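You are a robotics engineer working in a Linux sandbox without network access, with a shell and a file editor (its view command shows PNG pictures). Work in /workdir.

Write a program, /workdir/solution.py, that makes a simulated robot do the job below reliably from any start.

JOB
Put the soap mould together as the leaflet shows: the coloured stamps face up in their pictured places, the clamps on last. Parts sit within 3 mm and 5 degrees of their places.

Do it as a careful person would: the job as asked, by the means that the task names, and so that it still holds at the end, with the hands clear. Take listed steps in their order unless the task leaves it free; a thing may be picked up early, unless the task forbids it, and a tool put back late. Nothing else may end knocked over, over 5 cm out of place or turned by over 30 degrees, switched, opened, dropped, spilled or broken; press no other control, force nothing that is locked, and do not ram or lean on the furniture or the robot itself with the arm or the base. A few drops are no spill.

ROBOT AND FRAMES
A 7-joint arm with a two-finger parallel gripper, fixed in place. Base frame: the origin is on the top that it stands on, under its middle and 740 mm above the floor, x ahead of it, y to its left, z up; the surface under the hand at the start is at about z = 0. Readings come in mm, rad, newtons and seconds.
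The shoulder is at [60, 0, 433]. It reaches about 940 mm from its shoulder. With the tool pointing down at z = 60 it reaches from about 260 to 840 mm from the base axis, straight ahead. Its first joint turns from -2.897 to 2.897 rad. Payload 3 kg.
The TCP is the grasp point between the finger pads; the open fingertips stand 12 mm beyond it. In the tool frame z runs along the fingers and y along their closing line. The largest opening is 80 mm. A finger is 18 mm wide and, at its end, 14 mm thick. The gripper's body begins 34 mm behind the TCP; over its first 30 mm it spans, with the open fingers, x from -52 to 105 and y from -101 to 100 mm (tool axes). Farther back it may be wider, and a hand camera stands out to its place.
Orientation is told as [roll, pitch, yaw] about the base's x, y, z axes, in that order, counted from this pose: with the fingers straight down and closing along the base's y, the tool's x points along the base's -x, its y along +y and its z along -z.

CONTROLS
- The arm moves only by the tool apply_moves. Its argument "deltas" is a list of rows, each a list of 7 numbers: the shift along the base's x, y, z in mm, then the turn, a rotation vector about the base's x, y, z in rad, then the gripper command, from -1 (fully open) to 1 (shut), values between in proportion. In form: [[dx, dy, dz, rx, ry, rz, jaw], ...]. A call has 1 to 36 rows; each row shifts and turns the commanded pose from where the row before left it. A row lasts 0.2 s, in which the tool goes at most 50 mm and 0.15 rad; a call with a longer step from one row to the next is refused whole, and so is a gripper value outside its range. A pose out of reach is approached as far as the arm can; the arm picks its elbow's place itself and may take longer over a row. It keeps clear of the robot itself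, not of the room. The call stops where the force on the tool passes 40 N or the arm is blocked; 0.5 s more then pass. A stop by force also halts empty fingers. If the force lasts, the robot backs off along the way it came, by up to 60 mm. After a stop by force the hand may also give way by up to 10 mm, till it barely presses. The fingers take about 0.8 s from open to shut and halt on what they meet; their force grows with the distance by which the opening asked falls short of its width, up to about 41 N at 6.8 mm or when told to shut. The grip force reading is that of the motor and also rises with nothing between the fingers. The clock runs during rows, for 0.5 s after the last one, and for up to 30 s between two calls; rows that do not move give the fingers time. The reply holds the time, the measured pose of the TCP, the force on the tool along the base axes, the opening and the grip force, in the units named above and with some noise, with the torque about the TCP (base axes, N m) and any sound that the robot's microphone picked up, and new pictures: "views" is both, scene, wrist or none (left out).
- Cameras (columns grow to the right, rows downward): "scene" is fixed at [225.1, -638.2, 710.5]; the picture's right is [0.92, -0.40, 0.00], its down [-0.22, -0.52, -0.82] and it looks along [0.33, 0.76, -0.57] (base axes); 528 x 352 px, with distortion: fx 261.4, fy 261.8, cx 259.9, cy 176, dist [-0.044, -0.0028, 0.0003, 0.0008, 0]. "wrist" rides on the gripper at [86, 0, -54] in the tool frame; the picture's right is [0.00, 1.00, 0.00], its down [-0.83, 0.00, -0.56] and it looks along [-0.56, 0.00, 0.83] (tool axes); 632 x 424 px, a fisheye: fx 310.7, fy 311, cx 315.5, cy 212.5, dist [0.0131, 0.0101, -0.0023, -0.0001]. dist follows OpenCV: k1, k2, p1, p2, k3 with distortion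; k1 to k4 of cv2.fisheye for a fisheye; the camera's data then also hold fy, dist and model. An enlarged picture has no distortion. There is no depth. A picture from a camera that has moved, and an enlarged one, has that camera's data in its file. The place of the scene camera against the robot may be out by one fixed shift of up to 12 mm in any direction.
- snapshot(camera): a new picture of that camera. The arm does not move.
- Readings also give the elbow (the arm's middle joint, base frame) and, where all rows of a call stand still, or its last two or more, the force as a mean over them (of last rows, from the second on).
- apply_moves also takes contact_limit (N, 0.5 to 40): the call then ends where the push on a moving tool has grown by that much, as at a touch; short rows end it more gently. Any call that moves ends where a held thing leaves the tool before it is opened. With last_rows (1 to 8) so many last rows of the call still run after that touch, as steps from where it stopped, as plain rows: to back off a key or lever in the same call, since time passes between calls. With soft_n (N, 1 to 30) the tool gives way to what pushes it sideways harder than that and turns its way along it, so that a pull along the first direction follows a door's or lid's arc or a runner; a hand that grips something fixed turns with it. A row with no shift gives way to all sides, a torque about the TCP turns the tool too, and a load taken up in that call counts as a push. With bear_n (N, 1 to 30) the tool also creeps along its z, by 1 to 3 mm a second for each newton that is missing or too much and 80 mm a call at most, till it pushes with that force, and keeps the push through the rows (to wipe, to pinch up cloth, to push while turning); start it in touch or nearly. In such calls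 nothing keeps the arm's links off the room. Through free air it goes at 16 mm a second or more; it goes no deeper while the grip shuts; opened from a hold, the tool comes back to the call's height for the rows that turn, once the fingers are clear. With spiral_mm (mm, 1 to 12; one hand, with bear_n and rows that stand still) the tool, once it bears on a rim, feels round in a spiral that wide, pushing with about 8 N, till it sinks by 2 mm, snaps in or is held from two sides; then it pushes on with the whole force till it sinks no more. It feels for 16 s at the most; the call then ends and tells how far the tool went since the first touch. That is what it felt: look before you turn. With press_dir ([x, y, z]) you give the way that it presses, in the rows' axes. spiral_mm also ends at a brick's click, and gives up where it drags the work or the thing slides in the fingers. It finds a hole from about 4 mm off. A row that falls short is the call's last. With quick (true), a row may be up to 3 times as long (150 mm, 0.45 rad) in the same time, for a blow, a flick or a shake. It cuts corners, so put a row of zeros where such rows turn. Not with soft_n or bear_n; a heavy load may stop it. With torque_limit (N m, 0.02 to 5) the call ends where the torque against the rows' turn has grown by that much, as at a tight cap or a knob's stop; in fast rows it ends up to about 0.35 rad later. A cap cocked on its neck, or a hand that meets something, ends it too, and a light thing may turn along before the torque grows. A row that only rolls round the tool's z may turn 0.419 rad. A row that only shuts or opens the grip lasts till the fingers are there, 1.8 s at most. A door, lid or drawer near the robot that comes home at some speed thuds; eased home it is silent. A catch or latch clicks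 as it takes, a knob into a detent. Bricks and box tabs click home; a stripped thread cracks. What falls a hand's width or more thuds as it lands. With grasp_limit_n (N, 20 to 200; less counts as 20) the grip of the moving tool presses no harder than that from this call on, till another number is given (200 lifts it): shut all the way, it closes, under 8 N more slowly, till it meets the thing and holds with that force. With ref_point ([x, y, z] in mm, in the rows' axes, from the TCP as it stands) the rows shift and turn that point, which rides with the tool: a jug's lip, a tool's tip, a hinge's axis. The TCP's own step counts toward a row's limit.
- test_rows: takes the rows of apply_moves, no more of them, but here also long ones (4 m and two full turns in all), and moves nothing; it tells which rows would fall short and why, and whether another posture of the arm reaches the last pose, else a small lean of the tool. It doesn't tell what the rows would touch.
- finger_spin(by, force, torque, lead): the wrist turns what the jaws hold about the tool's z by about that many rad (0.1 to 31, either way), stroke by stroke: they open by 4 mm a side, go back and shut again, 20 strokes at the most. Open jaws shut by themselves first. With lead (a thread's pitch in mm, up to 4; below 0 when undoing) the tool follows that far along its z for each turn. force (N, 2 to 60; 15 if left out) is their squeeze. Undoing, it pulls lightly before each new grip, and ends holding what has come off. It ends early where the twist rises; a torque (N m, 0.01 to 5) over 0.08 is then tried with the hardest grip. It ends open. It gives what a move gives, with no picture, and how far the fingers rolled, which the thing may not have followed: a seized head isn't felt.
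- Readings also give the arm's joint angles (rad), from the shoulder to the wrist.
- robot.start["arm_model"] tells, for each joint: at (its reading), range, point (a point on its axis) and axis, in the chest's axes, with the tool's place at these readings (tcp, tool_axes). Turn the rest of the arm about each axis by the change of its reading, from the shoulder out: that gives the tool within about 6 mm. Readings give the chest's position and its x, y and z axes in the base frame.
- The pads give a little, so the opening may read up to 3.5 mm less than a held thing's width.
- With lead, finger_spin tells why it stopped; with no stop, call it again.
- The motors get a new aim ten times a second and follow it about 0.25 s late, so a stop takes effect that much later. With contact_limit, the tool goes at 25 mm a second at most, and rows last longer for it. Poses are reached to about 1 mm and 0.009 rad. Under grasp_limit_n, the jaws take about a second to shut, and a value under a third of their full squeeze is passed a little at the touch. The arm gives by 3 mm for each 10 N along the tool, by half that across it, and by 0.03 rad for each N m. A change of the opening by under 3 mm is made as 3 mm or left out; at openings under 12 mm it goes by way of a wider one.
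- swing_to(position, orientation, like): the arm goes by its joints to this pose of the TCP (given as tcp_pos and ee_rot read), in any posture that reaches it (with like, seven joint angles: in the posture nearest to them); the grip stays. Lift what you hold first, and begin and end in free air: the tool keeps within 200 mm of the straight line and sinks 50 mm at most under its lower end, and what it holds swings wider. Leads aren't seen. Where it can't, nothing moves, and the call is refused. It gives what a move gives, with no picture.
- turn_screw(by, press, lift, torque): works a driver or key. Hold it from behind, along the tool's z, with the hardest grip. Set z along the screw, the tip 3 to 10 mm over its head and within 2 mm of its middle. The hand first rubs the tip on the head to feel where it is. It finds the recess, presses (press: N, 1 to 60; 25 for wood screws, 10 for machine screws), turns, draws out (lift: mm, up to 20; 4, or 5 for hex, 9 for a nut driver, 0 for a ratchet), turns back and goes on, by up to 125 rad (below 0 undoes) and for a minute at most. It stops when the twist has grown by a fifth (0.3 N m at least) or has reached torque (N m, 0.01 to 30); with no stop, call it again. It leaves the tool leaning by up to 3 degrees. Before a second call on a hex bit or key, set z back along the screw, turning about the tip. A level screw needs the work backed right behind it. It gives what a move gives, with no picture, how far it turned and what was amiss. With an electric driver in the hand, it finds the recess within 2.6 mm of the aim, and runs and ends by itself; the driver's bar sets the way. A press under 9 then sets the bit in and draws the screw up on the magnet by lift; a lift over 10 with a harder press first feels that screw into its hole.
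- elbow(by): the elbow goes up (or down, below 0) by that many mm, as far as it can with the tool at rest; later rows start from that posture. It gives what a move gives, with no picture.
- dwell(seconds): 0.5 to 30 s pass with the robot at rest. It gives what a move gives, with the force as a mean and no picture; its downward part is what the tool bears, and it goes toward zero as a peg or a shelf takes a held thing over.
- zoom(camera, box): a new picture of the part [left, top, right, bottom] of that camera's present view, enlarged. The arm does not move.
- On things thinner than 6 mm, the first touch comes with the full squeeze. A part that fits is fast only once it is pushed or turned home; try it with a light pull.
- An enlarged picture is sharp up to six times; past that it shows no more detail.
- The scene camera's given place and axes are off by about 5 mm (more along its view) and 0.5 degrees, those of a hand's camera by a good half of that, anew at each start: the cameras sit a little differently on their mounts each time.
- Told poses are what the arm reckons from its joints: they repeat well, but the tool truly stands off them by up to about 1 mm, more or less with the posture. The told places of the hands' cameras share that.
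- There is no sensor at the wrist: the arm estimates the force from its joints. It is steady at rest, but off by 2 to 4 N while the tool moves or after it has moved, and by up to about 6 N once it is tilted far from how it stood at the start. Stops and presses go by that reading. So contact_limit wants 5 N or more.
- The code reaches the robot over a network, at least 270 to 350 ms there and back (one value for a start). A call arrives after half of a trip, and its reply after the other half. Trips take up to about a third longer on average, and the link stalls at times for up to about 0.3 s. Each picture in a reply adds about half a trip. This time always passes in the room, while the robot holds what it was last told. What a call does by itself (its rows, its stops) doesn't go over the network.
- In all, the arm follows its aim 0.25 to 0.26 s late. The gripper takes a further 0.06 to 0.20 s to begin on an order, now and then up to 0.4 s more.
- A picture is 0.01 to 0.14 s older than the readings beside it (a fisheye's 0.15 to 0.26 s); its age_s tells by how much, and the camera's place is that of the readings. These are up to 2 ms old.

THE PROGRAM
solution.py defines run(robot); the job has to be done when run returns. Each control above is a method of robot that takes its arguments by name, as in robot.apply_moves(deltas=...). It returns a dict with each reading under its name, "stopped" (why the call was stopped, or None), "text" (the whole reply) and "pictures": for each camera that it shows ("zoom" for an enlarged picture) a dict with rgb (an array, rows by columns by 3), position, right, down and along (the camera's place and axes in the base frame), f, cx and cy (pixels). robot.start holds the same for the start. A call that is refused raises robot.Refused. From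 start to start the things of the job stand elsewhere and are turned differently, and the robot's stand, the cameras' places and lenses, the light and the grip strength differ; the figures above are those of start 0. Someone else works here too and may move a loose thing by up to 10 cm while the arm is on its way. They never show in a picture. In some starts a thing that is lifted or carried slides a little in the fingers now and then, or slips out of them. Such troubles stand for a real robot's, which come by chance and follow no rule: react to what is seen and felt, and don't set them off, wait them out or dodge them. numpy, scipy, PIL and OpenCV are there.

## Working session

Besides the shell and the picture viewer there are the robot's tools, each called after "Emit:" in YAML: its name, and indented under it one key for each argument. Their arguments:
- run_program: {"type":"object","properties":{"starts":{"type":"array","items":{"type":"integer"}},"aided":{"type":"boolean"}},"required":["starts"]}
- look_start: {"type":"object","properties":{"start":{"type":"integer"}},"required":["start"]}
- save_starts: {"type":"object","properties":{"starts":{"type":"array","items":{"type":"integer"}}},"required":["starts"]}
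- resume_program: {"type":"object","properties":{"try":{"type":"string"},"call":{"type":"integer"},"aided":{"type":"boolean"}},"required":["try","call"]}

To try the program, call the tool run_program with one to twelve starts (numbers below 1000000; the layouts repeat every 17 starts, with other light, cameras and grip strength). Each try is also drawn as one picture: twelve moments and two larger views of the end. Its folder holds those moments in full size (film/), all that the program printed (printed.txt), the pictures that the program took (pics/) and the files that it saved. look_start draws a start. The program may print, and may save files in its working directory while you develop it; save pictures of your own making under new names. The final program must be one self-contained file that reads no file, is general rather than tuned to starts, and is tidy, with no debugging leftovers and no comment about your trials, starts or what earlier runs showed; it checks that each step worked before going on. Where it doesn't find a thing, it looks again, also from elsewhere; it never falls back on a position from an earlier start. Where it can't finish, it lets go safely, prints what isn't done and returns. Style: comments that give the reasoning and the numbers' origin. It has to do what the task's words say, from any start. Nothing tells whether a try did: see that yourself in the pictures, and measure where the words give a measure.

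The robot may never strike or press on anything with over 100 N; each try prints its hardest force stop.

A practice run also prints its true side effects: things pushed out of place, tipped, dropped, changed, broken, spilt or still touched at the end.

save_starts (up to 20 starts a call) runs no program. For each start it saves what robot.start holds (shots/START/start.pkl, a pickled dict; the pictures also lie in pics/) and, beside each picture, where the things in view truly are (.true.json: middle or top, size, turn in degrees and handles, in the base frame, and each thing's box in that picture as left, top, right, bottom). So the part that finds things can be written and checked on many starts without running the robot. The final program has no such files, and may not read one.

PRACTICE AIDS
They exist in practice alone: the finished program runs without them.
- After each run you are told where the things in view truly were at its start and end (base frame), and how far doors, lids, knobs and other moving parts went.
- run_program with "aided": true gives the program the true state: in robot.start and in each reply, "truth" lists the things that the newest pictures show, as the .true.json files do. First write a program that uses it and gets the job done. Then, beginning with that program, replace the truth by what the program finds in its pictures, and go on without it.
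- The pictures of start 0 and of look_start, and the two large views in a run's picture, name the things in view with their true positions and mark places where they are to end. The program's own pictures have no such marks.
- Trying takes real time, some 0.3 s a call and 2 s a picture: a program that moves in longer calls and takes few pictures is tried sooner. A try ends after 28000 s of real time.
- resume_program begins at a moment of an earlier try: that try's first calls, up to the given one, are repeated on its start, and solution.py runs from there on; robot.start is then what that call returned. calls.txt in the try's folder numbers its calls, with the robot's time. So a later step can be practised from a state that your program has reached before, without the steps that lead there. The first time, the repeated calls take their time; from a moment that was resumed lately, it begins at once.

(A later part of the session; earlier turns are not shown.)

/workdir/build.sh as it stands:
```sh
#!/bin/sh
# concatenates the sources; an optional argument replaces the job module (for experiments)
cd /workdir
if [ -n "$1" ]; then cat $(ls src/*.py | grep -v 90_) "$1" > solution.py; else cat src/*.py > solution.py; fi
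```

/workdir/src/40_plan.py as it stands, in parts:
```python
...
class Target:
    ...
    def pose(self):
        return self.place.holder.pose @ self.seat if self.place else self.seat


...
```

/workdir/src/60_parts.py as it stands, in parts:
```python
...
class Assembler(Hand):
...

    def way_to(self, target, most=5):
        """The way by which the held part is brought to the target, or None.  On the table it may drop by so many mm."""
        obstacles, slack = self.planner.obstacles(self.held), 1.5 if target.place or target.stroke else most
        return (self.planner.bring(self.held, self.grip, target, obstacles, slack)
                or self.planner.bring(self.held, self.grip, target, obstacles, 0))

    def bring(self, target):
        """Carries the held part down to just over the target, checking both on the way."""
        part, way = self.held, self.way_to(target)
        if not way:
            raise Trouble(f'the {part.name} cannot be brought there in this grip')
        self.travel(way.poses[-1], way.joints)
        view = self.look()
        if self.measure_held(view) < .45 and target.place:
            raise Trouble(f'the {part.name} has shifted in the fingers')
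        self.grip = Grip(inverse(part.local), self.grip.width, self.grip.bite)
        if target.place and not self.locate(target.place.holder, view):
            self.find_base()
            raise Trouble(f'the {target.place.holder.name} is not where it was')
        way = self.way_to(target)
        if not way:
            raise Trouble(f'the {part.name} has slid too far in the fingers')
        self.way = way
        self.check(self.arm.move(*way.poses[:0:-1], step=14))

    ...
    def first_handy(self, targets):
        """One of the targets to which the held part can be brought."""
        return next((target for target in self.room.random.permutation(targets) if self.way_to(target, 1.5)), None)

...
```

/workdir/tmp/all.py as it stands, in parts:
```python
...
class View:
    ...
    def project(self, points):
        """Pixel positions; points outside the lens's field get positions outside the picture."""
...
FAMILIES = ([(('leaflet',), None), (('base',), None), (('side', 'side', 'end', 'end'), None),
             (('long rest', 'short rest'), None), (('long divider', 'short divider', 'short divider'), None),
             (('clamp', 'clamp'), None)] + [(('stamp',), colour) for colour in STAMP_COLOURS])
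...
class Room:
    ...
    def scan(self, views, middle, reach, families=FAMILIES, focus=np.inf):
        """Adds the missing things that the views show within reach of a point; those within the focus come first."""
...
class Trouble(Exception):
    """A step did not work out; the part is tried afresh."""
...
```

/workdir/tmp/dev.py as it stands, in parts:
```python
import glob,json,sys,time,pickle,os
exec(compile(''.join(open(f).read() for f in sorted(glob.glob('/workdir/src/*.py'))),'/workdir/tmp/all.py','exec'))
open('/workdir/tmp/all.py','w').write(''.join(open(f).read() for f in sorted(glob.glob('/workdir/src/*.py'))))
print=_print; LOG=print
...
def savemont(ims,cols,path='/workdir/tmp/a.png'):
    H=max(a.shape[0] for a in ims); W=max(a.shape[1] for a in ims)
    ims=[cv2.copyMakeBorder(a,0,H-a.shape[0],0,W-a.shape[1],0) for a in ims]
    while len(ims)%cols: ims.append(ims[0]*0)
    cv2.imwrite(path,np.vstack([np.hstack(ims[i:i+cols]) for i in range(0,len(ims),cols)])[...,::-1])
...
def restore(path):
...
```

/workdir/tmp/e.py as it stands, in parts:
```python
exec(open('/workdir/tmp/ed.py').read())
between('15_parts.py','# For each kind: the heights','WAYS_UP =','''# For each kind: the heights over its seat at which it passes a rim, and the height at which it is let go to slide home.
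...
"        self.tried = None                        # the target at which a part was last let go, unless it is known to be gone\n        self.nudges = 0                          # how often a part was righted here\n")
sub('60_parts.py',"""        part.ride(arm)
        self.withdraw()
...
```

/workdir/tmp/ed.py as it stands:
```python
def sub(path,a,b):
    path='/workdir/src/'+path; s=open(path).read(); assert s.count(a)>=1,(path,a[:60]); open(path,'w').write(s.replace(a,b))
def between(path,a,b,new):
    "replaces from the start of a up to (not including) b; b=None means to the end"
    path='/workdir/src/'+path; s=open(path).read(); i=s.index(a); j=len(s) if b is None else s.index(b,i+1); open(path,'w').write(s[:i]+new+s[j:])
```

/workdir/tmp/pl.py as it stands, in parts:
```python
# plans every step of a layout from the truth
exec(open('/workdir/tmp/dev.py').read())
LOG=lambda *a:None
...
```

```bash
cd /workdir && python3 - <<'E'
exec(open('tmp/ed.py').read())
between('60_parts.py',"    def way_to(self, target, most=5):","    def bring(self, target):",'''    def way_to(self, target, slacks=(1.5, 0)):
        """The way by which the held part is brought to the target, to be let go higher by one of the slacks; or None."""
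        obstacles = self.planner.obstacles(self.held)
        return next(filter(None, (self.planner.bring(self.held, self.grip, target, obstacles, slack) for slack in slacks)), None)

''')
sub('60_parts.py',"""        part, way = self.held, self.way_to(target)
""","""        part, slacks = self.held, (1.5, 0) if target.place or target.stroke else (5, 1.5, 0)
        way = self.way_to(target, slacks)
""")
sub('60_parts.py',"""        way = self.way_to(target)
        if not way:
            raise Trouble(f'the {part.name} has slid""","""        way = self.way_to(target, slacks)
        if not way:
            raise Trouble(f'the {part.name} has slid""")
sub('60_parts.py',"self.way_to(target, 1.5))","self.way_to(target))")
E
sed -n '/def way_to/,/def lower/p' src/60_parts.py; nproc; (for g in "17 18 19 20" "21 22 23 24" "25 26 27 28" "29 30 31 32 33"; do python3 tmp/pl.py $g & done; wait) 2>&1 | sort -n | cut -c1-220
```

```text
    def way_to(self, target, slacks=(1.5, 0)):
        """The way by which the held part is brought to the target, to be let go higher by one of the slacks; or None."""
        obstacles = self.planner.obstacles(self.held)
        return next(filter(None, (self.planner.bring(self.held, self.grip, target, obstacles, slack) for slack in slacks)), None)

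    def bring(self, target):
        """Carries the held part down to just over the target, checking both on the way."""
        part, slacks = self.held, (1.5, 0) if target.place or target.stroke else (5, 1.5, 0)
        way = self.way_to(target, slacks)
        if not way:
            raise Trouble(f'the {part.name} cannot be brought there in this grip')
        self.travel(way.poses[-1], way.joints)
        view = self.look()
        if self.measure_held(view) < .45 and target.place:
            raise Trouble(f'the {part.name} has shifted in the fingers')
        self.grip = Grip(inverse(part.local), self.grip.width, self.grip.bite)
        if target.place and not self.locate(target.place.holder, view):
            self.find_base()
            raise Trouble(f'the {target.place.holder.name} is not where it was')
        way = self.way_to(target, slacks)
        if not way:
            raise Trouble(f'the {part.name} has slid too far in the fingers')
        self.way = way
        self.check(self.arm.move(*way.poses[:0:-1], step=14))

    def lower(self, tool):
2
0 12s [-132  -47  260], [ 52 137 260], orange >3, green >3, purple >3, clamp >2
1 9s [109 -86 260], [-109   86  260], blue >3, side >1, side >1
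2 9s [104 -94 260], [-104   94  260], orange >3, yellow >3
3 22s [ 57 -57 320], [-103   95  260], orange >3, yellow >3, purple >3, end >1, end >>1
4 11s [109 -86 260], [-109   86  260], blue >3, side >1
5 9s [ 57 -57 320], [-100   98  260], purple >3, blue >3, clamp >2
6 12s [110 -83 260], [-110   83  260], yellow >3, green >3, blue >3, end >1, clamp >2
7 11s [ 92 -92 260], [-107   88  260], orange >3, yellow >3, blue >3
8 24s [-57 -57 320], [ 59 142 260], purple >3, blue >4, end >1
9 12s [109 -85 260], [-109   85  260], orange >3, yellow NONE, blue >3, side >1
10 11s survey530,-60:25, [-176  -18  260], [103 182 260], orange >3, clamp >2
11 8s [-132  -47  260], [ 52 137 260], pink >3, yellow NONE, blue >4
12 50s [106 -90 260], [-106   90  260], blue >3
13 8s [114 -73 260], [-114   73  260], pink >3, side >1, side >1, long divider >1, clamp >2
14 5s [-132  -47  260], [ 52 137 260], orange >3, blue >4
15 6s [-132  -47  260], [ 52 137 260], orange >3, yellow >3, end >1
16 4s [105 -92 260], [-105   92  260], orange >3
```

```bash
cd /workdir && sed -n '1,/pink stamp t=/p' runs/044_start156/log.txt | sed 's/\[m[0-9]*\]//g' | cut -c1-170; sed -n '/^.*end t=/,/long divider t=/p' runs/044_start156/log.txt | sed 's/\[m[0-9]*\]//g' | grep -v "sight .*stamp" | cut -c1-150 | head -80
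```

```text
cal 0.58 [233.9 250.4  12. ] [-1.9  0.9  3.8 -0.3 -0.1  0.3]
[d1]  lacks ['long rest']
[d2]  inspect 0.68 [453.7 236.   22.8] up [0. 0. 1.] [-0.4  0.7 -0.7  0.1 -0.1 -0.2]
  borrow end -6.0 [-10.   0.  25.] [111.7 308.4  26. ] [ -0.1 -10.    0. ] [ 47.9 -10.3   0. ]
[d3]  near 0.63 [ 0.6 -0.2  0.2 -0.   0.   0.1]
  width 11.2
[d4]  held 0.73 [ 0.3 -0.4  0.7  0.2 -0.2 -0.2]
!! making room: the end has slid too far in the fingers
  found base [ 0.2 -0.5 -0.3  0.   0.3 -0. ]
  locate 0.42 -6 0 [-0.1  0.  -0.2 -0.  -0.3  0. ]
  locate 0.58 0 0 [ 0.7 -0.3 -0.5 -0.1  0.   0.1]
[d5]  held 0.76 [-1.1  0.3 -3.3  0.1  3.1  0. ]
[d6]  inspect 0.81 [110.2 552.6  33. ] up [0.1 0.  1. ] [ 2.2  0.1 10.   1.  -7.8  0.3]
  borrow end -7.1 [ 1.   0.  16.4] [110.9 303.7  26. ] [ -0.1 -30.    0. ] [ 47.9 -30.2   0. ]
[d7]  near 0.72 [ 0.1 -0.   0.4 -0.4 -0.3 -0.2]
  width 11.9
[d8]  held 0.74 [ 0.   0.6 -0.3 -0.1  0.1 -0.6]
  stroke [111.7 304.4  43.2] [-0.4, 0.6, -1.9] None
  stroke [111.4 274.8  43.6] [-0.1, -0.9, -2.5] None
  stroke [157.5 273.8  43.4] [-6.4, -0.4, -1.3] None
[d9]  held 0.80 [-0.5 -0.3  0.5  0.5  0.4 -0.3]
  found base [-0.1 -1.9  1.4  0.4  0.  -0.6]
  locate 0.60 0 0 [ 0.4  0.2 -0.2 -0.4 -0.1  0.1]
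  locate 0.63 0 0 [-0.8 -0.6 -0.2  0.1 -0.  -0.1]
pink stamp t=212
end t=886
[d77]  inspect 0.75 [ 15.8 508.5  23.2] up [0. 0. 1.] [ 0.7 -2.2 -0.2  0.7 -1.3  0.1]
  plan 1.2 seat [ 1.   0.  16.4] lean 9 bite 20
[d78]  near 0.69 [-0.1  0.   0.2 -0.5  0.7 -0.1]
  width 11.9
[d79]  held 0.82 [ 0.6 -0.1  0.2  0.1  0.4 -0.2]
  locate 0.68 0 0 [-0.1 -0.  -0.1 -0.   0.2  0. ]
[d80]  held 0.82 [-0.2  0.2  0.  -0.2 -0.2 -0.1]
  try (0.8, 0, 0) above 52.3/inf beside 0.7 [-0.5 -0.2 52.2  0.1 -0.1 -0.3] None [0.8, -1.5, -2.8]
[d81]  held 0.84 [-0.1 -0.1 -0.3 -0.   0.4  0. ]
  try (0.8, 0, 0) above 38.7/42.2 beside 0.2 [ 0.1 -0.3 38.5 -0.   0.2 -0.1] None [-0.6, 0.2, -2.6]
[d82]  held 0.86 [-0.   0.   0.1  0.1  0.3 -0. ]
  try (0.8, 0, 0) above 6.2/10.0 beside 1.2 [-1.   0.1  5.6  0.1  0.4 -0.1] None [-2.0, -0.4, -2.3]
[d83]  sight end 0.88 0.5 
end t=946
[d84]  inspect 0.73 [ 548.2 -124.8    6.3] up [-0.  1.  0.] [-0.4  0.1  1.   0.2 -0.2 -0.1]
  plan 7.0 aside [ 7.  10.9  0. ] lean 30 bite 10
[d85]  near 0.81 [ 0.1  0.4 -0.4  0.2  0.   0.2]
  width 45.1
  refused 7 [-0.3  0.4  0.   2.2 -0.1  1.  -3.2] [ 0.   0.5 -0.2  2.1 -1.   1.2 -0.5] [ 473.9 -106.9  174.4] [ 526.8 -205.7  197. ]
[d86]  held 0.81 [-0.3 -0.6  0.3  0.7 -0.1 -0. ]
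[d87]!! end: the end is not where it was
[d88]  inspect 0.72 [ 483.2 -299.3    6.1] up [-0.  1.  0.] [  0.2  -0.1   0.5   0.  179.8   0. ]
  plan 6.7 aside [ 3.  10.9  0. ] lean 30 bite 10
[d89]  near 0.82 [ 0.2  0.3 -0.2 -0.1  0.1  0.1]
  width 45.5
[d90]  held 0.76 [ 0.7 -0.3  0.8 -0.2  0.2  0.1]
[d91]  inspect 0.44 [ 440.9 -266.8   79.3] up [1. 0. 0.] [ 0.3  0.1 -0.3 -0.2  0.2 -0. ]
  plan 6.3 aside [87.9  0.   3. ] lean 30 bite 6
[d92]  near 0.85 [-0.6  0.3 -0.4  0.1  0.1 -0.2]
  width 10.8
[d93]  held 0.86 [ 0.1 -0.8 -4.3 -0.2 -3.5  0.1]
[d94]  inspect 0.80 [ 441.3 -266.8   22.9] up [-0.  0.  1.] [-0.2 -0.4 -0.1  0.5  0.1 -0.3]
  plan 1.3 seat [ 1.   0.  16.4] lean 10 bite 20
[d95]  near 0.80 [ 0.1  0.2  0.2 -0.3  0.3  0. ]
  width 11.9
[d96]  held 0.81 [ 0.2 -0.5  0.9 -0.4 -0.6 -0.3]
  locate 0.74 0 0 [ 0.1  0.3  0.7  0.2 -0.1 -0.1]
[d97]  held 0.84 [-0.1  0.  -0.5 -0.1 -0.   0. ]
  try (0.8, 0, 0) above 53.0/inf beside 0.8 [-0.7 -0.  52.9 -0.1  0.1 -0.1] None [-0.8, -0.4, -2.9]
[d98]  held 0.86 [-0.4 -0.4 -0.2 -0.   0.1  0.1]
  try (0.8, 0, 0) above 38.8/42.2 beside 0.5 [ 0.3 -0.3 38.7 -0.2  0.1 -0.1] None [-1.8, -0.2, -3.4]
[d99]  held 0.86 [-0.   0.2 -0.  -0.   0.2 -0.1]
  try (0.8, 0, 0) above 6.5/10.0 beside 0.6 [-0.4  0.   6.2 -0.1  0.2 -0.2] None [-0.3, -1.2, -4.5]
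[d100]  sight end 0.85 0.4 
  locate 0.73 0 0 [-0.2 -0.1 -0.4 -0.1  0.1 -0. ]
  locate 0.69 0 0 [-0.1 -0.4 -0.1  0.1 -0.2  0.1]
  sight side 0.61 0.8 
  sight side 0.65 0.8 
  sight end 0.57 0.6 
  sight end 0.65 0.9 
long divider t=1173
```

```bash
cd /workdir && sed 's#/workdir/src/#/workdir/tmp/src_v7/#g' tmp/dev.py > tmp/dev7.py && sed 's#tmp/dev.py#tmp/dev7.py#' tmp/pl.py > tmp/pl7.py && (for g in "17 18 19 20 21 22 23 24" "25 26 27 28 29 30 31 32 33"; do python3 tmp/pl7.py $g & done; wait) 2>&1 | sort -n | cut -c1-220; grep -h -A14 "yellow stamp t=" runs/044_start147/log.txt runs/042_start145/log.txt | sed 's/\[m[0-9]*\]//g' | cut -c1-150
```

```text
0 5s [-132  -47  260], [ 52 137 260], orange >3, green >3, purple >3, clamp >2
1 4s [109 -86 260], [-109   86  260], blue >3, side >1, side >1
2 4s [104 -94 260], [-104   94  260], orange >3, yellow >3
3 12s [ 57 -57 320], [-103   95  260], orange >3, yellow >3, purple >3, end >1, end >>1
4 5s [109 -86 260], [-109   86  260], blue >3, side >1
5 4s [ 57 -57 320], [-100   98  260], purple >3, blue >3, clamp >2
6 5s [110 -83 260], [-110   83  260], yellow >3, green >3, blue >3, end >1, clamp >2
7 5s [ 92 -92 260], [-107   88  260], orange >3, yellow >3, blue >3
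8 11s [-57 -57 320], [ 59 142 260], purple >3, blue >4, end >1
9 5s [109 -85 260], [-109   85  260], orange >3, yellow NONE, blue >3, side >1
10 6s survey530,-60:25, [-176  -18  260], [103 182 260], orange >3, clamp >2
11 6s [-132  -47  260], [ 52 137 260], pink >3, yellow NONE, blue >4
12 22s [106 -90 260], [-106   90  260], blue >3
13 4s [114 -73 260], [-114   73  260], pink >3, side >1, side >1, long divider >1, clamp >2
14 5s [-132  -47  260], [ 52 137 260], orange >3, blue >4
15 6s [-132  -47  260], [ 52 137 260], orange >3, yellow >3, end >1
16 4s [105 -92 260], [-105   92  260], orange >3
yellow stamp t=229
[d18]  gone short divider [455.3 -93.4  31.7]
  inspect 0.75 [632.  -50.3   4.6] up [-0. -0.  1.] [ -0.4   0.3  -0.   -1.5  -0.6 179.6]
[d19]  inspect 0.77 [539.1 -90.4  29. ] up [0. 0. 1.] [-0.1  0.4 -0.3  0.7 -0.2  0.1]
  borrow end 1.9 [ 1.   0.  26.4] [ 358.9 -356.2   23. ]
[d20]  near 0.77 [-0.2 -0.3 -0.1  0.   0.1 -0.1]
  width 11.7
[d21]  held 0.85 [-0.1  0.5  0.5 -0.6 -0.  -0. ]
[d22][d23]  inspect 0.75 [632.  -50.3   4.8] up [-0. -0.  1.] [-2.   0.2 -0.8 -0.8 -6.1  0.5]
  plan 3.9 aside [ 0.   0.  11.5] lean 1 bite 6
[d24]  near 0.80 [ 0.3 -0.7 -0.3 -0.3 -0.5  0.2]
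  width 55.4
[d25]  held 0.81 [ 0.5  0.2  1.3  0.9 -0.3 -0.3]
[d26]  inspect 0.80 [ 552.6 -344.3    5.1] up [0. 0. 1.] [ 0.1  0.7 -0.4  0.2 -0.3  0.4]
  plan 3.2 seat [ 0.   0.  11.5] lean 0 bite 6
--
yellow stamp t=231
[d17]  inspect 0.86 [ 528.7 -282.4    4.3] up [0. 0. 1.] [  -0.3   -0.4   -0.4   -0.5   -0.2 -179.5]
    true-est [-1.6 -0.9  1.7] tilt 0 est 0.3
[d18]  inspect 0.79 [ 418.7 -254.6   29.3] up [ 0. -0.  1.] [-0.2  1.1  0.3  1.8 -0.3  0.1]
    true-est [ 0.8 -0.2 -0.3] tilt 0 est 0.2
  borrow end 1.2 [ 1.   0.  16.4] [ 219. -437.   23.]
[d19]  near 0.80 [-0.6 -0.5 -0.4  0.1  0.1 -0.1]
  width 12.1
[d20]  held 0.89 [-0.4 -0.2  0.4  0.2 -0.2  0. ]
    true-est [ 0.8 -0.  -0.6] tilt 0 est 0.3
[d21]  inspect 0.81 [ 528.9 -282.3    4.1] up [0. 0. 1.] [ 0.1  0.2 -0.4  0.  -0.3 -0.1]
    true-est [-1.7 -1.1  1.9] tilt 0 est 0.5
  plan 5.0 aside [-12.1   0.   13.9] lean 21 bite 6
[d22]  near 0.74 [ 0.5 -0.5  1.1 -0.   0.  -0.1]
  width 35.3
```

```bash
cd /workdir && ./build.sh && python3 -c "import solution" && rm -f log.txt; rm -rf tmp/src_v8; cp -r src tmp/src_v8
```

```text
(no output)
```

Emit:
run_program:
  starts: [154,155,157,158,159,160,162,173,170,164]
  aided: false

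```text
start 154: the program ran to its end; ended at 1184 s after 594 calls; force stops 0; side effects: none; picture: runs/045_start154/film.png
truly, at the start (base frame, mm): pink soap stamp middle [335.0, 84.0, 6.0], turned 74.0 degrees; orange soap stamp middle [303.0, 143.0, 6.0], turned -88.0 degrees; yellow soap stamp middle [357.0, 209.0, 6.0], turned -176.0 degrees; green soap stamp middle [455.0, -45.0, 6.0], turned 92.0 degrees; purple soap stamp middle [582.0, 17.0, 6.0], turned 147.0 degrees; blue soap stamp middle [221.0, -32.0, 6.0], turned 38.0 degrees; dark mould clamp middle [102.0, 721.0, 14.0], turned -113.0 degrees; dark mould clamp middle [324.0, 717.0, 20.0], turned -83.0 degrees; long divider middle [371.0, 724.0, 29.0], turned -83.0 degrees; mould side middle [419.0, 730.0, 33.0], turned -83.0 degrees; mould side middle [467.0, 736.0, 33.0], turned 97.0 degrees; short divider middle [416.0, 127.0, 29.0], turned -93.0 degrees; short divider middle [458.0, 125.0, 29.0], turned -93.0 degrees; mould end middle [477.0, 330.0, 23.0], turned 117.0 degrees; mould end middle [661.0, 84.0, 23.0], turned -104.0 degrees; soap mould base middle [285.0, 400.0, 12.0], turned -90.0 degrees
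truly, at the end (base frame, mm): pink soap stamp middle [326.0, 456.0, 26.0], turned 90.0 degrees; orange soap stamp middle [326.0, 400.0, 26.0], turned 90.0 degrees; yellow soap stamp middle [326.0, 344.0, 26.0], turned -90.0 degrees; green soap stamp middle [250.0, 456.0, 26.0], turned -90.0 degrees; purple soap stamp middle [250.0, 400.0, 26.0], turned -90.0 degrees; blue soap stamp middle [250.0, 344.0, 26.0], turned -90.0 degrees; dark mould clamp middle [288.0, 509.0, 62.0], turned 0.0 degrees; dark mould clamp middle [288.0, 291.0, 62.0], turned -180.0 degrees; long divider middle [287.0, 400.0, 47.0], turned -90.0 degrees; mould side middle [208.0, 400.0, 43.0], turned -90.0 degrees; mould side middle [368.0, 400.0, 43.0], turned 90.0 degrees; short divider middle [287.0, 372.0, 47.0], turned -180.0 degrees; short divider middle [287.0, 428.0, 47.0], turned 180.0 degrees; mould end middle [288.0, 488.0, 47.0], turned 180.0 degrees; mould end middle [287.0, 312.0, 47.0], turned 0.0 degrees; soap mould base middle [285.0, 400.0, 12.0], turned -90.0 degrees
orange stamp: the orange stamp slipped out
purple stamp: the purple stamp slipped out
short divider: the short divider slipped out
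The mould is together.

start 155: the program ran to its end; ended at 1090 s after 535 calls; force stops 0; side effects: none; picture: runs/045_start155/film.png
truly, at the start (base frame, mm): pink soap stamp middle [544.0, -109.0, 6.0], turned 136.0 degrees; orange soap stamp middle [213.0, 45.0, 6.0], turned -164.0 degrees; yellow soap stamp middle [251.0, -49.0, 6.0], turned -2.0 degrees; green soap stamp middle [280.0, -192.0, 6.0], turned 48.0 degrees; purple soap stamp middle [259.0, -367.0, 6.0], turned -166.0 degrees; blue soap stamp middle [197.0, -147.0, 6.0], turned -147.0 degrees; dark mould clamp middle [648.0, 232.0, 20.0], turned -144.0 degrees; dark mould clamp middle [676.0, 193.0, 20.0], turned -144.0 degrees; long divider middle [705.0, 155.0, 29.0], turned -144.0 degrees; mould side middle [733.0, 116.0, 33.0], turned -144.0 degrees; mould side middle [762.0, 78.0, 33.0], turned 36.0 degrees; short divider middle [329.0, -237.0, 29.0], turned -135.0 degrees; short divider middle [359.0, -267.0, 29.0], turned -135.0 degrees; mould end middle [398.0, -154.0, 23.0], turned -41.0 degrees; mould end middle [472.0, -436.0, 23.0], turned -31.0 degrees; slotted rest middle [373.0, -281.0, 10.0], turned -135.0 degrees
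truly, at the end (base frame, mm): pink soap stamp middle [517.0, 57.0, 26.0], turned -135.0 degrees; orange soap stamp middle [478.0, 17.0, 26.0], turned 45.0 degrees; yellow soap stamp middle [438.0, -22.0, 26.0], turned -135.0 degrees; green soap stamp middle [464.0, 111.0, 26.0], turned -135.0 degrees; purple soap stamp middle [424.0, 71.0, 26.0], turned -135.0 degrees; blue soap stamp middle [385.0, 32.0, 26.0], turned -135.0 degrees; dark mould clamp middle [528.0, 121.0, 62.0], turned -45.0 degrees; dark mould clamp middle [374.0, -33.0, 62.0], turned -45.0 degrees; long divider middle [451.0, 44.0, 47.0], turned -135.0 degrees; mould side middle [394.0, 101.0, 43.0], turned -135.0 degrees; mould side middle [508.0, -12.0, 43.0], turned 45.0 degrees; short divider middle [471.0, 64.0, 47.0], turned 135.0 degrees; short divider middle [431.0, 24.0, 47.0], turned -45.0 degrees; mould end middle [389.0, -18.0, 47.0], turned -45.0 degrees; mould end middle [513.0, 106.0, 47.0], turned 135.0 degrees; soap mould base middle [449.0, 47.0, 12.0], turned -135.0 degrees
long divider: the long divider is not where it was
The mould is together.

start 157: the program ran to its end; ended at 1156 s after 564 calls; force stops 0; side effects: none; picture: runs/045_start157/film.png
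truly, at the start (base frame, mm): pink soap stamp middle [458.0, 260.0, 6.0], turned 46.0 degrees; orange soap stamp middle [464.0, 468.0, 6.0], turned -120.0 degrees; yellow soap stamp middle [362.0, -15.0, 6.0], turned -82.0 degrees; green soap stamp middle [207.0, 156.0, 6.0], turned -95.0 degrees; purple soap stamp middle [292.0, 157.0, 6.0], turned 55.0 degrees; blue soap stamp middle [199.0, 96.0, 6.0], turned -94.0 degrees; dark mould clamp middle [216.0, 766.0, 14.0], turned 109.0 degrees; dark mould clamp middle [350.0, 690.0, 20.0], turned -87.0 degrees; long divider middle [398.0, 692.0, 29.0], turned -87.0 degrees; mould side middle [446.0, 695.0, 33.0], turned -87.0 degrees; mould side middle [494.0, 697.0, 33.0], turned 93.0 degrees; short divider middle [374.0, 113.0, 29.0], turned -86.0 degrees; short divider middle [416.0, 116.0, 29.0], turned -86.0 degrees; mould end middle [632.0, 33.0, 23.0], turned 95.0 degrees; mould end middle [500.0, 122.0, 29.0], turned -86.0 degrees; soap mould base middle [285.0, 400.0, 12.0], turned -90.0 degrees
truly, at the end (base frame, mm): pink soap stamp middle [326.0, 456.0, 26.0], turned -90.0 degrees; orange soap stamp middle [326.0, 400.0, 26.0], turned -90.0 degrees; yellow soap stamp middle [326.0, 344.0, 26.0], turned -90.0 degrees; green soap stamp middle [250.0, 456.0, 26.0], turned -90.0 degrees; purple soap stamp middle [250.0, 400.0, 26.0], turned -90.0 degrees; blue soap stamp middle [250.0, 344.0, 26.0], turned -90.0 degrees; dark mould clamp middle [288.0, 509.0, 62.0], turned 0.0 degrees; dark mould clamp middle [287.0, 291.0, 62.0], turned 0.0 degrees; long divider middle [288.0, 400.0, 47.0], turned -90.0 degrees; mould side middle [208.0, 400.0, 43.0], turned -90.0 degrees; mould side middle [368.0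, 400.0, 43.0], turned 90.0 degrees; short divider middle [288.0, 428.0, 47.0], turned 0.0 degrees; short divider middle [288.0, 372.0, 47.0], turned 0.0 degrees; mould end middle [287.0, 312.0, 47.0], turned 0.0 degrees; mould end middle [288.0, 488.0, 47.0], turned 180.0 degrees; soap mould base middle [285.0, 400.0, 12.0], turned -90.0 degrees
pink stamp: the pink stamp slipped out
yellow stamp: the yellow stamp slipped out
The mould is together.

start 158: the program ran to its end; ended at 1211 s after 578 calls; force stops 0; side effects: none; picture: runs/045_start158/film.png
truly, at the start (base frame, mm): pink soap stamp middle [265.0, -424.0, 6.0], turned 17.0 degrees; orange soap stamp middle [238.0, -209.0, 6.0], turned 148.0 degrees; yellow soap stamp middle [173.0, -264.0, 6.0], turned -128.0 degrees; green soap stamp middle [19.0, -277.0, 6.0], turned -66.0 degrees; purple soap stamp middle [199.0, -74.0, 6.0], turned -129.0 degrees; blue soap stamp middle [158.0, -132.0, 6.0], turned -112.0 degrees; dark mould clamp middle [467.0, 374.0, 14.0], turned 94.0 degrees; dark mould clamp middle [527.0, -164.0, 14.0], turned -118.0 degrees; long divider middle [666.0, 191.0, 29.0], turned -108.0 degrees; mould side middle [712.0, 176.0, 33.0], turned -108.0 degrees; mould side middle [757.0, 162.0, 33.0], turned 72.0 degrees; short divider middle [294.0, -272.0, 29.0], turned -135.0 degrees; short divider middle [323.0, -302.0, 29.0], turned -135.0 degrees; mould end middle [353.0, -332.0, 29.0], turned -135.0 degrees; mould end middle [465.0, -466.0, 23.0], turned -155.0 degrees; soap mould base middle [413.0, 11.0, 12.0], turned -135.0 degrees
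truly, at the end (base frame, mm): pink soap stamp middle [482.0, 22.0, 26.0], turned 45.0 degrees; orange soap stamp middle [442.0, -18.0, 26.0], turned -135.0 degrees; yellow soap stamp middle [403.0, -58.0, 26.0], turned -135.0 degrees; green soap stamp middle [428.0, 75.0, 26.0], turned -135.0 degrees; purple soap stamp middle [388.0, 36.0, 26.0], turned -135.0 degrees; blue soap stamp middle [349.0, -4.0, 26.0], turned -135.0 degrees; dark mould clamp middle [492.0, 86.0, 62.0], turned -45.0 degrees; dark mould clamp middle [338.0, -68.0, 62.0], turned 135.0 degrees; long divider middle [415.0, 9.0, 47.0], turned -135.0 degrees; mould side middle [359.0, 65.0, 43.0], turned -135.0 degrees; mould side middle [472.0, -48.0, 43.0], turned 45.0 degrees; short divider middle [395.0, -10.0, 47.0], turned -45.0 degrees; short divider middle [435.0, 29.0, 47.0], turned -45.0 degrees; mould end middle [353.0, -53.0, 47.0], turned -45.0 degrees; mould end middle [477.0, 72.0, 47.0], turned 135.0 degrees; soap mould base middle [413.0, 11.0, 12.0], turned -135.0 degrees
blue stamp: the blue stamp is not under the hand
long divider: the long divider is not where it was
The mould is together.

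start 159: the program ran to its end; ended at 1229 s after 613 calls; force stops 0; side effects: none; picture: runs/045_start159/film.png
truly, at the start (base frame, mm): pink soap stamp middle [586.0, 86.0, 6.0], turned -14.0 degrees; orange soap stamp middle [204.0, 147.0, 6.0], turned -80.0 degrees; yellow soap stamp middle [240.0, 28.0, 6.0], turned 83.0 degrees; green soap stamp middle [263.0, -116.0, 6.0], turned 132.0 degrees; purple soap stamp middle [255.0, 89.0, 6.0], turned -86.0 degrees; blue soap stamp middle [386.0, 205.0, 6.0], turned -23.0 degrees; dark mould clamp middle [73.0, 585.0, 14.0], turned -31.0 degrees; dark mould clamp middle [445.0, 610.0, 14.0], turned 101.0 degrees; long divider middle [266.0, 656.0, 29.0], turned -74.0 degrees; mould side middle [312.0, 669.0, 33.0], turned -74.0 degrees; mould side middle [358.0, 682.0, 33.0], turned 106.0 degrees; short divider middle [352.0, 61.0, 29.0], turned -92.0 degrees; short divider middle [394.0, 59.0, 29.0], turned -92.0 degrees; mould end middle [450.0, 272.0, 23.0], turned 94.0 degrees; mould end middle [478.0, 56.0, 29.0], turned -92.0 degrees; leaflet middle [603.0, 434.0, 133.0], turned -90.0 degrees
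truly, at the end (base frame, mm): pink soap stamp middle [276.0, 406.0, 26.0], turned 90.0 degrees; orange soap stamp middle [276.0, 350.0, 26.0], turned -90.0 degrees; yellow soap stamp middle [276.0, 294.0, 26.0], turned -90.0 degrees; green soap stamp middle [200.0, 406.0, 26.0], turned -90.0 degrees; purple soap stamp middle [200.0, 350.0, 26.0], turned -90.0 degrees; blue soap stamp middle [200.0, 294.0, 26.0], turned 90.0 degrees; dark mould clamp middle [237.0, 459.0, 62.0], turned 0.0 degrees; dark mould clamp middle [238.0, 241.0, 62.0], turned -180.0 degrees; long divider middle [237.0, 350.0, 47.0], turned -90.0 degrees; mould side middle [158.0, 350.0, 43.0], turned -90.0 degrees; mould side middle [318.0, 350.0, 43.0], turned 90.0 degrees; short divider middle [238.0, 322.0, 47.0], turned 0.0 degrees; short divider middle [238.0, 378.0, 47.0], turned -180.0 degrees; mould end middle [238.0, 262.0, 47.0], turned 0.0 degrees; mould end middle [238.0, 438.0, 47.0], turned 180.0 degrees; soap mould base middle [234.0, 350.0, 12.0], turned -90.0 degrees
The mould is together.

start 160: the program ran to its end; ended at 1144 s after 565 calls; force stops 0; side effects: none; picture: runs/045_start160/film.png
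truly, at the start (base frame, mm): pink soap stamp middle [479.0, -84.0, 6.0], turned -18.0 degrees; orange soap stamp middle [212.0, -21.0, 6.0], turned -129.0 degrees; yellow soap stamp middle [68.0, -163.0, 6.0], turned -56.0 degrees; green soap stamp middle [230.0, -346.0, 6.0], turned -6.0 degrees; purple soap stamp middle [558.0, -51.0, 6.0], turned 59.0 degrees; blue soap stamp middle [181.0, -71.0, 6.0], turned -134.0 degrees; dark mould clamp middle [440.0, 329.0, 14.0], turned 57.0 degrees; dark mould clamp middle [654.0, 281.0, 20.0], turned -150.0 degrees; long divider middle [678.0, 239.0, 29.0], turned -150.0 degrees; mould side middle [702.0, 198.0, 33.0], turned -150.0 degrees; mould side middle [725.0, 156.0, 33.0], turned 30.0 degrees; short divider middle [307.0, -169.0, 29.0], turned -132.0 degrees; short divider middle [338.0, -197.0, 29.0], turned -132.0 degrees; mould end middle [369.0, -226.0, 29.0], turned -132.0 degrees; mould end middle [481.0, -351.0, 23.0], turned -14.0 degrees; slotted rest middle [353.0, -211.0, 10.0], turned -132.0 degrees
truly, at the end (base frame, mm): pink soap stamp middle [483.0, 92.0, 26.0], turned -135.0 degrees; orange soap stamp middle [442.0, 52.0, 26.0], turned 45.0 degrees; yellow soap stamp middle [403.0, 13.0, 26.0], turned -135.0 degrees; green soap stamp middle [428.0, 146.0, 26.0], turned -135.0 degrees; purple soap stamp middle [389.0, 106.0, 26.0], turned -135.0 degrees; blue soap stamp middle [349.0, 67.0, 26.0], turned -135.0 degrees; dark mould clamp middle [493.0, 156.0, 62.0], turned -45.0 degrees; dark mould clamp middle [338.0, 2.0, 62.0], turned -45.0 degrees; long divider middle [415.0, 79.0, 47.0], turned 45.0 degrees; mould side middle [359.0, 136.0, 43.0], turned -135.0 degrees; mould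 side middle [472.0, 23.0, 43.0], turned 45.0 degrees; short divider middle [395.0, 60.0, 47.0], turned 135.0 degrees; short divider middle [435.0, 99.0, 47.0], turned -45.0 degrees; mould end middle [478.0, 142.0, 47.0], turned 135.0 degrees; mould end middle [353.0, 17.0, 47.0], turned -45.0 degrees; soap mould base middle [413.0, 82.0, 12.0], turned -135.0 degrees
orange stamp: the orange stamp is not under the hand
orange stamp: the orange stamp is not where it was
The mould is together.

start 162: the program ran to its end; ended at 1189 s after 579 calls; force stops 0; side effects: none; picture: runs/045_start162/film.png
truly, at the start (base frame, mm): pink soap stamp middle [238.0, -127.0, 6.0], turned -153.0 degrees; orange soap stamp middle [263.0, 12.0, 6.0], turned -167.0 degrees; yellow soap stamp middle [527.0, -283.0, 6.0], turned -101.0 degrees; green soap stamp middle [188.0, -187.0, 6.0], turned -82.0 degrees; purple soap stamp middle [350.0, -39.0, 6.0], turned -132.0 degrees; blue soap stamp middle [492.0, -161.0, 6.0], turned 37.0 degrees; dark mould clamp middle [588.0, 461.0, 14.0], turned -137.0 degrees; dark mould clamp middle [689.0, 270.0, 20.0], turned -110.0 degrees; long divider middle [734.0, 254.0, 29.0], turned -110.0 degrees; mould side middle [779.0, 237.0, 33.0], turned -110.0 degrees; mould side middle [824.0, 221.0, 33.0], turned 70.0 degrees; short divider middle [329.0, -166.0, 29.0], turned -135.0 degrees; short divider middle [359.0, -196.0, 29.0], turned -135.0 degrees; mould end middle [584.0, 2.0, 23.0], turned 68.0 degrees; mould end middle [418.0, -255.0, 29.0], turned -135.0 degrees; soap mould base middle [449.0, 117.0, 12.0], turned -135.0 degrees
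truly, at the end (base frame, mm): pink soap stamp middle [517.0, 127.0, 26.0], turned -135.0 degrees; orange soap stamp middle [478.0, 88.0, 26.0], turned 45.0 degrees; yellow soap stamp middle [438.0, 48.0, 26.0], turned -135.0 degrees; green soap stamp middle [464.0, 181.0, 26.0], turned -135.0 degrees; purple soap stamp middle [424.0, 142.0, 26.0], turned -135.0 degrees; blue soap stamp middle [385.0, 102.0, 26.0], turned -135.0 degrees; dark mould clamp middle [528.0, 192.0, 62.0], turned 135.0 degrees; dark mould clamp middle [374.0, 38.0, 62.0], turned -45.0 degrees; long divider middle [451.0, 115.0, 47.0], turned -135.0 degrees; mould side middle [508.0, 58.0, 43.0], turned 45.0 degrees; mould side middle [394.0, 171.0, 43.0], turned -135.0 degrees; short divider middle [431.0, 95.0, 47.0], turned -45.0 degrees; short divider middle [470.0, 135.0, 47.0], turned -45.0 degrees; mould end middle [388.0, 53.0, 47.0], turned -45.0 degrees; mould end middle [513.0, 177.0, 47.0], turned 135.0 degrees; soap mould base middle [449.0, 117.0, 12.0], turned -135.0 degrees
end: the end does not sit in its place
The mould is together.

start 173: the program ran to its end; ended at 856 s after 435 calls; force stops 0; side effects: none; picture: runs/045_start173/film.png
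truly, at the start (base frame, mm): pink soap stamp middle [257.0, -184.0, 6.0], turned -4.0 degrees; orange soap stamp middle [175.0, 43.0, 6.0], turned 176.0 degrees; yellow soap stamp middle [177.0, -99.0, 6.0], turned 85.0 degrees; green soap stamp middle [371.0, -175.0, 6.0], turned -42.0 degrees; purple soap stamp middle [581.0, 16.0, 6.0], turned 99.0 degrees; blue soap stamp middle [270.0, -64.0, 6.0], turned -78.0 degrees; dark mould clamp middle [-6.0, 369.0, 14.0], turned -1.0 degrees; dark mould clamp middle [248.0, 567.0, 20.0], turned -90.0 degrees; long divider middle [296.0, 567.0, 29.0], turned -90.0 degrees; mould side middle [344.0, 566.0, 33.0], turned -90.0 degrees; mould side middle [392.0, 566.0, 33.0], turned 90.0 degrees; short divider middle [350.0, -35.0, 29.0], turned -90.0 degrees; short divider middle [392.0, -35.0, 29.0], turned -90.0 degrees; mould end middle [454.0, 236.0, 23.0], turned -69.0 degrees; mould end middle [549.0, -125.0, 6.0], turned -2.0 degrees; soap mould base middle [234.0, 250.0, 12.0], turned -90.0 degrees
truly, at the end (base frame, mm): orange soap stamp middle [312.0, 246.0, 26.0], turned 89.0 degrees; yellow soap stamp middle [276.0, -308.0, 28.0], turned -145.0 degrees; green soap stamp middle [371.0, -175.0, 6.0], turned -42.0 degrees; purple soap stamp middle [581.0, 16.0, 6.0], turned 99.0 degrees; blue soap stamp middle [270.0, -64.0, 6.0], turned -78.0 degrees; dark mould clamp middle [-6.0, 369.0, 14.0], turned -1.0 degrees; short divider middle [350.0, -35.0, 29.0], turned -90.0 degrees; short divider middle [392.0, -35.0, 29.0], turned -90.0 degrees; mould end middle [479.0, -293.0, 23.0], turned 145.0 degrees; mould end middle [549.0, -125.0, 6.0], turned -2.0 degrees; slotted rest middle [413.0, -35.0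, 10.0], turned -90.0 degrees
pink stamp: the pink stamp slipped out
orange stamp: the orange stamp slipped out
yellow stamp: the yellow stamp slipped out
yellow stamp: the yellow stamp slipped out
yellow stamp: the yellow stamp is not where it was
yellow stamp: the yellow stamp is not where it was
yellow stamp: the yellow stamp is not where it was
yellow stamp: the yellow stamp is not where it was
yellow stamp: the yellow stamp is not where it was
yellow stamp: the yellow stamp is not where it was
yellow stamp: the yellow stamp is not where it was
yellow stamp: the yellow stamp is not where it was
yellow stamp: the yellow stamp is not where it was
yellow stamp: the yellow stamp is not where it was
yellow stamp: the yellow stamp is not where it was
yellow stamp: the yellow stamp is not where it was
Not done: yellow stamp, green stamp, purple stamp, blue stamp, side, side, end, end, long divider, short divid

start 170: the program ran to its end; ended at 1193 s after 578 calls; force stops 0; side effects: none; picture: runs/045_start170/film.png
truly, at the start (base frame, mm): pink soap stamp middle [484.0, 113.0, 6.0], turned 141.0 degrees; orange soap stamp middle [264.0, 9.0, 6.0], turned 97.0 degrees; yellow soap stamp middle [331.0, -27.0, 6.0], turned -4.0 degrees; green soap stamp middle [196.0, -200.0, 6.0], turned -67.0 degrees; purple soap stamp middle [671.0, -72.0, 6.0], turned 134.0 degrees; blue soap stamp middle [378.0, -266.0, 6.0], turned -57.0 degrees; dark mould clamp middle [183.0, 459.0, 14.0], turned 78.0 degrees; dark mould clamp middle [526.0, 484.0, 14.0], turned 86.0 degrees; long divider middle [372.0, 534.0, 29.0], turned -82.0 degrees; mould side middle [419.0, 540.0, 33.0], turned -82.0 degrees; mould side middle [467.0, 547.0, 33.0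], turned 98.0 degrees; short divider middle [395.0, -93.0, 29.0], turned -101.0 degrees; short divider middle [436.0, -100.0, 29.0], turned -101.0 degrees; mould end middle [478.0, -108.0, 29.0], turned -101.0 degrees; mould end middle [519.0, -116.0, 29.0], turned -101.0 degrees; leaflet middle [653.0, 230.0, 133.0], turned -90.0 degrees
truly, at the end (base frame, mm): pink soap stamp middle [326.0, 256.0, 26.0], turned -90.0 degrees; orange soap stamp middle [326.0, 200.0, 26.0], turned 90.0 degrees; yellow soap stamp middle [326.0, 144.0, 26.0], turned -90.0 degrees; green soap stamp middle [250.0, 256.0, 26.0], turned -90.0 degrees; purple soap stamp middle [250.0, 200.0, 26.0], turned -90.0 degrees; blue soap stamp middle [250.0, 144.0, 26.0], turned -90.0 degrees; dark mould clamp middle [288.0, 309.0, 62.0], turned 0.0 degrees; dark mould clamp middle [288.0, 91.0, 62.0], turned -180.0 degrees; long divider middle [287.0, 200.0, 47.0], turned -90.0 degrees; mould side middle [208.0, 200.0, 43.0], turned -90.0 degrees; mould side middle [368.0, 200.0, 43.0], turned 90.0 degrees; short divider middle [287.0, 228.0, 47.0], turned -180.0 degrees; short divider middle [287.0, 172.0, 47.0], turned -180.0 degrees; mould end middle [287.0, 288.0, 47.0], turned -180.0 degrees; mould end middle [287.0, 112.0, 47.0], turned 0.0 degrees; soap mould base middle [285.0, 200.0, 12.0], turned -90.0 degrees
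The mould is together.

start 164: the program ran to its end; ended at 1186 s after 574 calls; force stops 0; side effects: none; picture: runs/045_start164/film.png
truly, at the start (base frame, mm): pink soap stamp middle [485.0, 54.0, 6.0], turned 113.0 degrees; orange soap stamp middle [295.0, -251.0, 6.0], turned 169.0 degrees; yellow soap stamp middle [631.0, -50.0, 6.0], turned 84.0 degrees; green soap stamp middle [219.0, -191.0, 6.0], turned -73.0 degrees; purple soap stamp middle [267.0, -24.0, 6.0], turned -57.0 degrees; blue soap stamp middle [454.0, -224.0, 6.0], turned -138.0 degrees; dark mould clamp middle [184.0, 524.0, 14.0], turned 64.0 degrees; dark mould clamp middle [351.0, 526.0, 20.0], turned -77.0 degrees; long divider middle [398.0, 537.0, 29.0], turned -77.0 degrees; mould side middle [444.0, 548.0, 33.0], turned -77.0 degrees; mould side middle [491.0, 559.0, 33.0], turned 103.0 degrees; short divider middle [412.0, -92.0, 29.0], turned -89.0 degrees; short divider middle [454.0, -91.0, 29.0], turned -89.0 degrees; mould end middle [496.0, -91.0, 29.0], turned -89.0 degrees; mould end middle [538.0, -90.0, 29.0], turned -89.0 degrees; leaflet middle [645.0, 239.0, 133.0], turned -90.0 degrees
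truly, at the end (base frame, mm): pink soap stamp middle [326.0, 256.0, 26.0], turned 90.0 degrees; orange soap stamp middle [326.0, 200.0, 26.0], turned -90.0 degrees; yellow soap stamp middle [326.0, 144.0, 26.0], turned -90.0 degrees; green soap stamp middle [250.0, 256.0, 26.0], turned -90.0 degrees; purple soap stamp middle [250.0, 200.0, 26.0], turned -90.0 degrees; blue soap stamp middle [250.0, 144.0, 26.0], turned -90.0 degrees; dark mould clamp middle [288.0, 309.0, 62.0], turned -180.0 degrees; dark mould clamp middle [287.0, 91.0, 62.0], turned 0.0 degrees; long divider middle [287.0, 200.0, 47.0], turned -90.0 degrees; mould side middle [368.0, 200.0, 43.0], turned 90.0 degrees; mould side middle [208.0, 200.0, 43.0], turned -90.0 degrees; short divider middle [288.0, 172.0, 47.0], turned 180.0 degrees; short divider middle [288.0, 228.0, 47.0], turned 0.0 degrees; mould end middle [287.0, 112.0, 47.0], turned 0.0 degrees; mould end middle [288.0, 288.0, 47.0], turned 180.0 degrees; soap mould base middle [284.0, 200.0, 12.0], turned -90.0 degrees
The mould is together.
```

```bash
cd /workdir; sed -n '/yellow stamp t=/,$p' runs/045_start173/log.txt | sed 's/\[m[0-9]*\]//g' | cut -c1-170 | head -50
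```

```text
yellow stamp t=312
[d18][d19]  inspect 0.74 [176.5 -97.4   5. ] up [-0. -0.  1.] [ 0.6 -1.4 -2.2 -1.1 -2.2  0.8]
  plan 7.2 aside [-13.    0.   14.4] lean 30 bite 6
[d20]  near 0.62 [-0.1  1.6 -0.3  0.  -0.   0.1]
  width 34.8
  STOP stopped in row 4: the held thing left the tool; the commanded pose is now the measured one [ 224.9 -126.3  132. ]
!! yellow stamp: the yellow stamp slipped out
[d21][d22]  inspect 0.77 [ 198.9 -121.2    4.8] up [ 0.  0. -1.] [  1.   -1.    0.9 176.7   0.6  -9.4]
[d23]  inspect 0.77 [ 15.8 508.3  23.5] up [ 0. -0.  1.] [ 1.3 -0.4 -0.1 -1.1 -0.5  0.1]
  borrow end 0.6 [-3.   0.  17.9] [ 154.8 -171.8   26. ] [0. 0. 0.] [ 95.6 -21.4   0. ]
[d24]  near 0.76 [ 0.6  0.  -0.5  0.4  0.4 -0.1]
  width 11.8
[d25]  held 0.85 [-0.2 -0.2  0.   0.3 -0.2  0.1]
  stroke [ 154.2 -173.7   43.9] [-1.5, -1.8, -0.9] None
  stroke [ 154.2 -173.6   43.7] [-1.3, -1.6, -0.9] None
  stroke [ 249.7 -196.1   43.5] [-1.6, -1.6, -0.5] None
[d26]  held 0.91 [ 0.2  0.  -0.  -0.  -0.1 -0.2]
[d27]  inspect 0.91 [ 286.5 -142.     4.5] up [ 0. -0. -1.] [-1.3  0.   0.3  0.1  0.   0.2]
  plan 7.1 aside [ -3.    0.  -14.4] lean 30 bite 6
[d28]  near 0.84 [ 0.3  0.1 -0.6  0.  -0.  -0.2]
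  width 35.1
  STOP stopped in row 4: the held thing left the tool; the commanded pose is now the measured one [ 285.6 -144.1  131. ]
!! yellow stamp: the yellow stamp slipped out
[d29][d30]  inspect 0.92 [ 276.1 -150.3    5.3] up [-0. -0. -1.] [  -0.6    0.3   -0.3 -180.     0.     0.1]
  plan 6.3 aside [  3.    0.  -10.4] lean 30 bite 10
[d31]  near 0.82 [-0.4 -0.2  0.2 -0.  -0.1 -0.2]
  width 35.1
  refused 7 [-0.8  0.   0.1  2.9  0.6  0.7 -2.9] [-1.   0.6 -0.   2.  -0.   1.6 -0. ] [ 275.8 -153.   175.5] [ 281.1 -315.7  175. ]
[d32]  held 0.90 [ 0.3 -0.2 -0.3 -0.2  0.1  0.3]
[d33]!! yellow stamp: the yellow stamp is not where it was
[d34][d35][d36][d37]!! yellow stamp: the yellow stamp is not where it was
[d38][d39][d40][d41]!! yellow stamp: the yellow stamp is not where it was
[d42][d43][d44][d45]!! yellow stamp: the yellow stamp is not where it was
[d46][d47][d48][d49]!! yellow stamp: the yellow stamp is not where it was
[d50][d51][d52][d53]!! yellow stamp: the yellow stamp is not where it was
[d54][d55][d56][d57]!! yellow stamp: the yellow stamp is not where it was
[d58][d59][d60][d61]!! yellow stamp: the yellow stamp is not where it was
[d62][d63][d64][d65]!! yellow stamp: the yellow stamp is not where it was
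[d66][d67][d68][d69]!! yellow stamp: the yellow stamp is not where it was
[d70][d71][d72][d73]!! yellow stamp: the yellow stamp is not where it was
[d74][d75][d76][d77]!! yellow stamp: the yellow stamp is not where it was
!! Not done: yellow stamp, green stamp, purple stamp, blue stamp, side, side, end, end, long divider, short divider, short divider, clamp, clamp
```

```bash
cd /workdir && cat > tmp/t10.py <<'E'
exec(open('/workdir/tmp/dev.py').read())
ims=[]
for d in (33,34,37):
    a,vs=restore(f'runs/045_start173/d{d}')
    print(d,[(t.name,t.pose[:3,3].round(),t.pose[2,:3].round(1)) for t in a.room.things if t.colour=='yellow'])
    for v in vs:
        c=v.project(np.array([276,-308,28.])).astype(int); x,y=np.clip(c[0],80,550),np.clip(c[1],80,340)
        ims.append(cv2.resize(v.rgb[y-80:y+80,x-80:x+80],None,fx=2,fy=2,interpolation=cv2.INTER_CUBIC))
    import builtins
    globals()['VERBOSE']=2
    a.room.scan(vs,np.array([276,-308,28.]),430,FAMILIES[8:9],focus=90)
    print('  ->',[(t.name,t.pose[:3,3].round(),t.pose[2,:3].round(1)) for t in a.room.things if t.colour=='yellow'])
savemont(ims,3)
E
python3 tmp/t10.py 2>&1 | cut -c1-150 | head -50
```

```text
33 []
  ? stamp [ 275. -308.   30.] 94 24 None
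  ? stamp [ 267. -314.   32.] 48 24 None
  ? stamp [ 285. -302.   29.] 38 24 None
  -> []
34 []
  ? stamp [ 275. -308.   31.] 95 24 None
  ? stamp [ 267. -314.   31.] 49 24 None
  -> []
37 []
  ? stamp [ 276. -308.   30.] 96 24 None
  ? stamp [ 268. -314.   31.] 49 24 None
  ? stamp [ 285. -301.   29.] 39 24 None
  -> []
```

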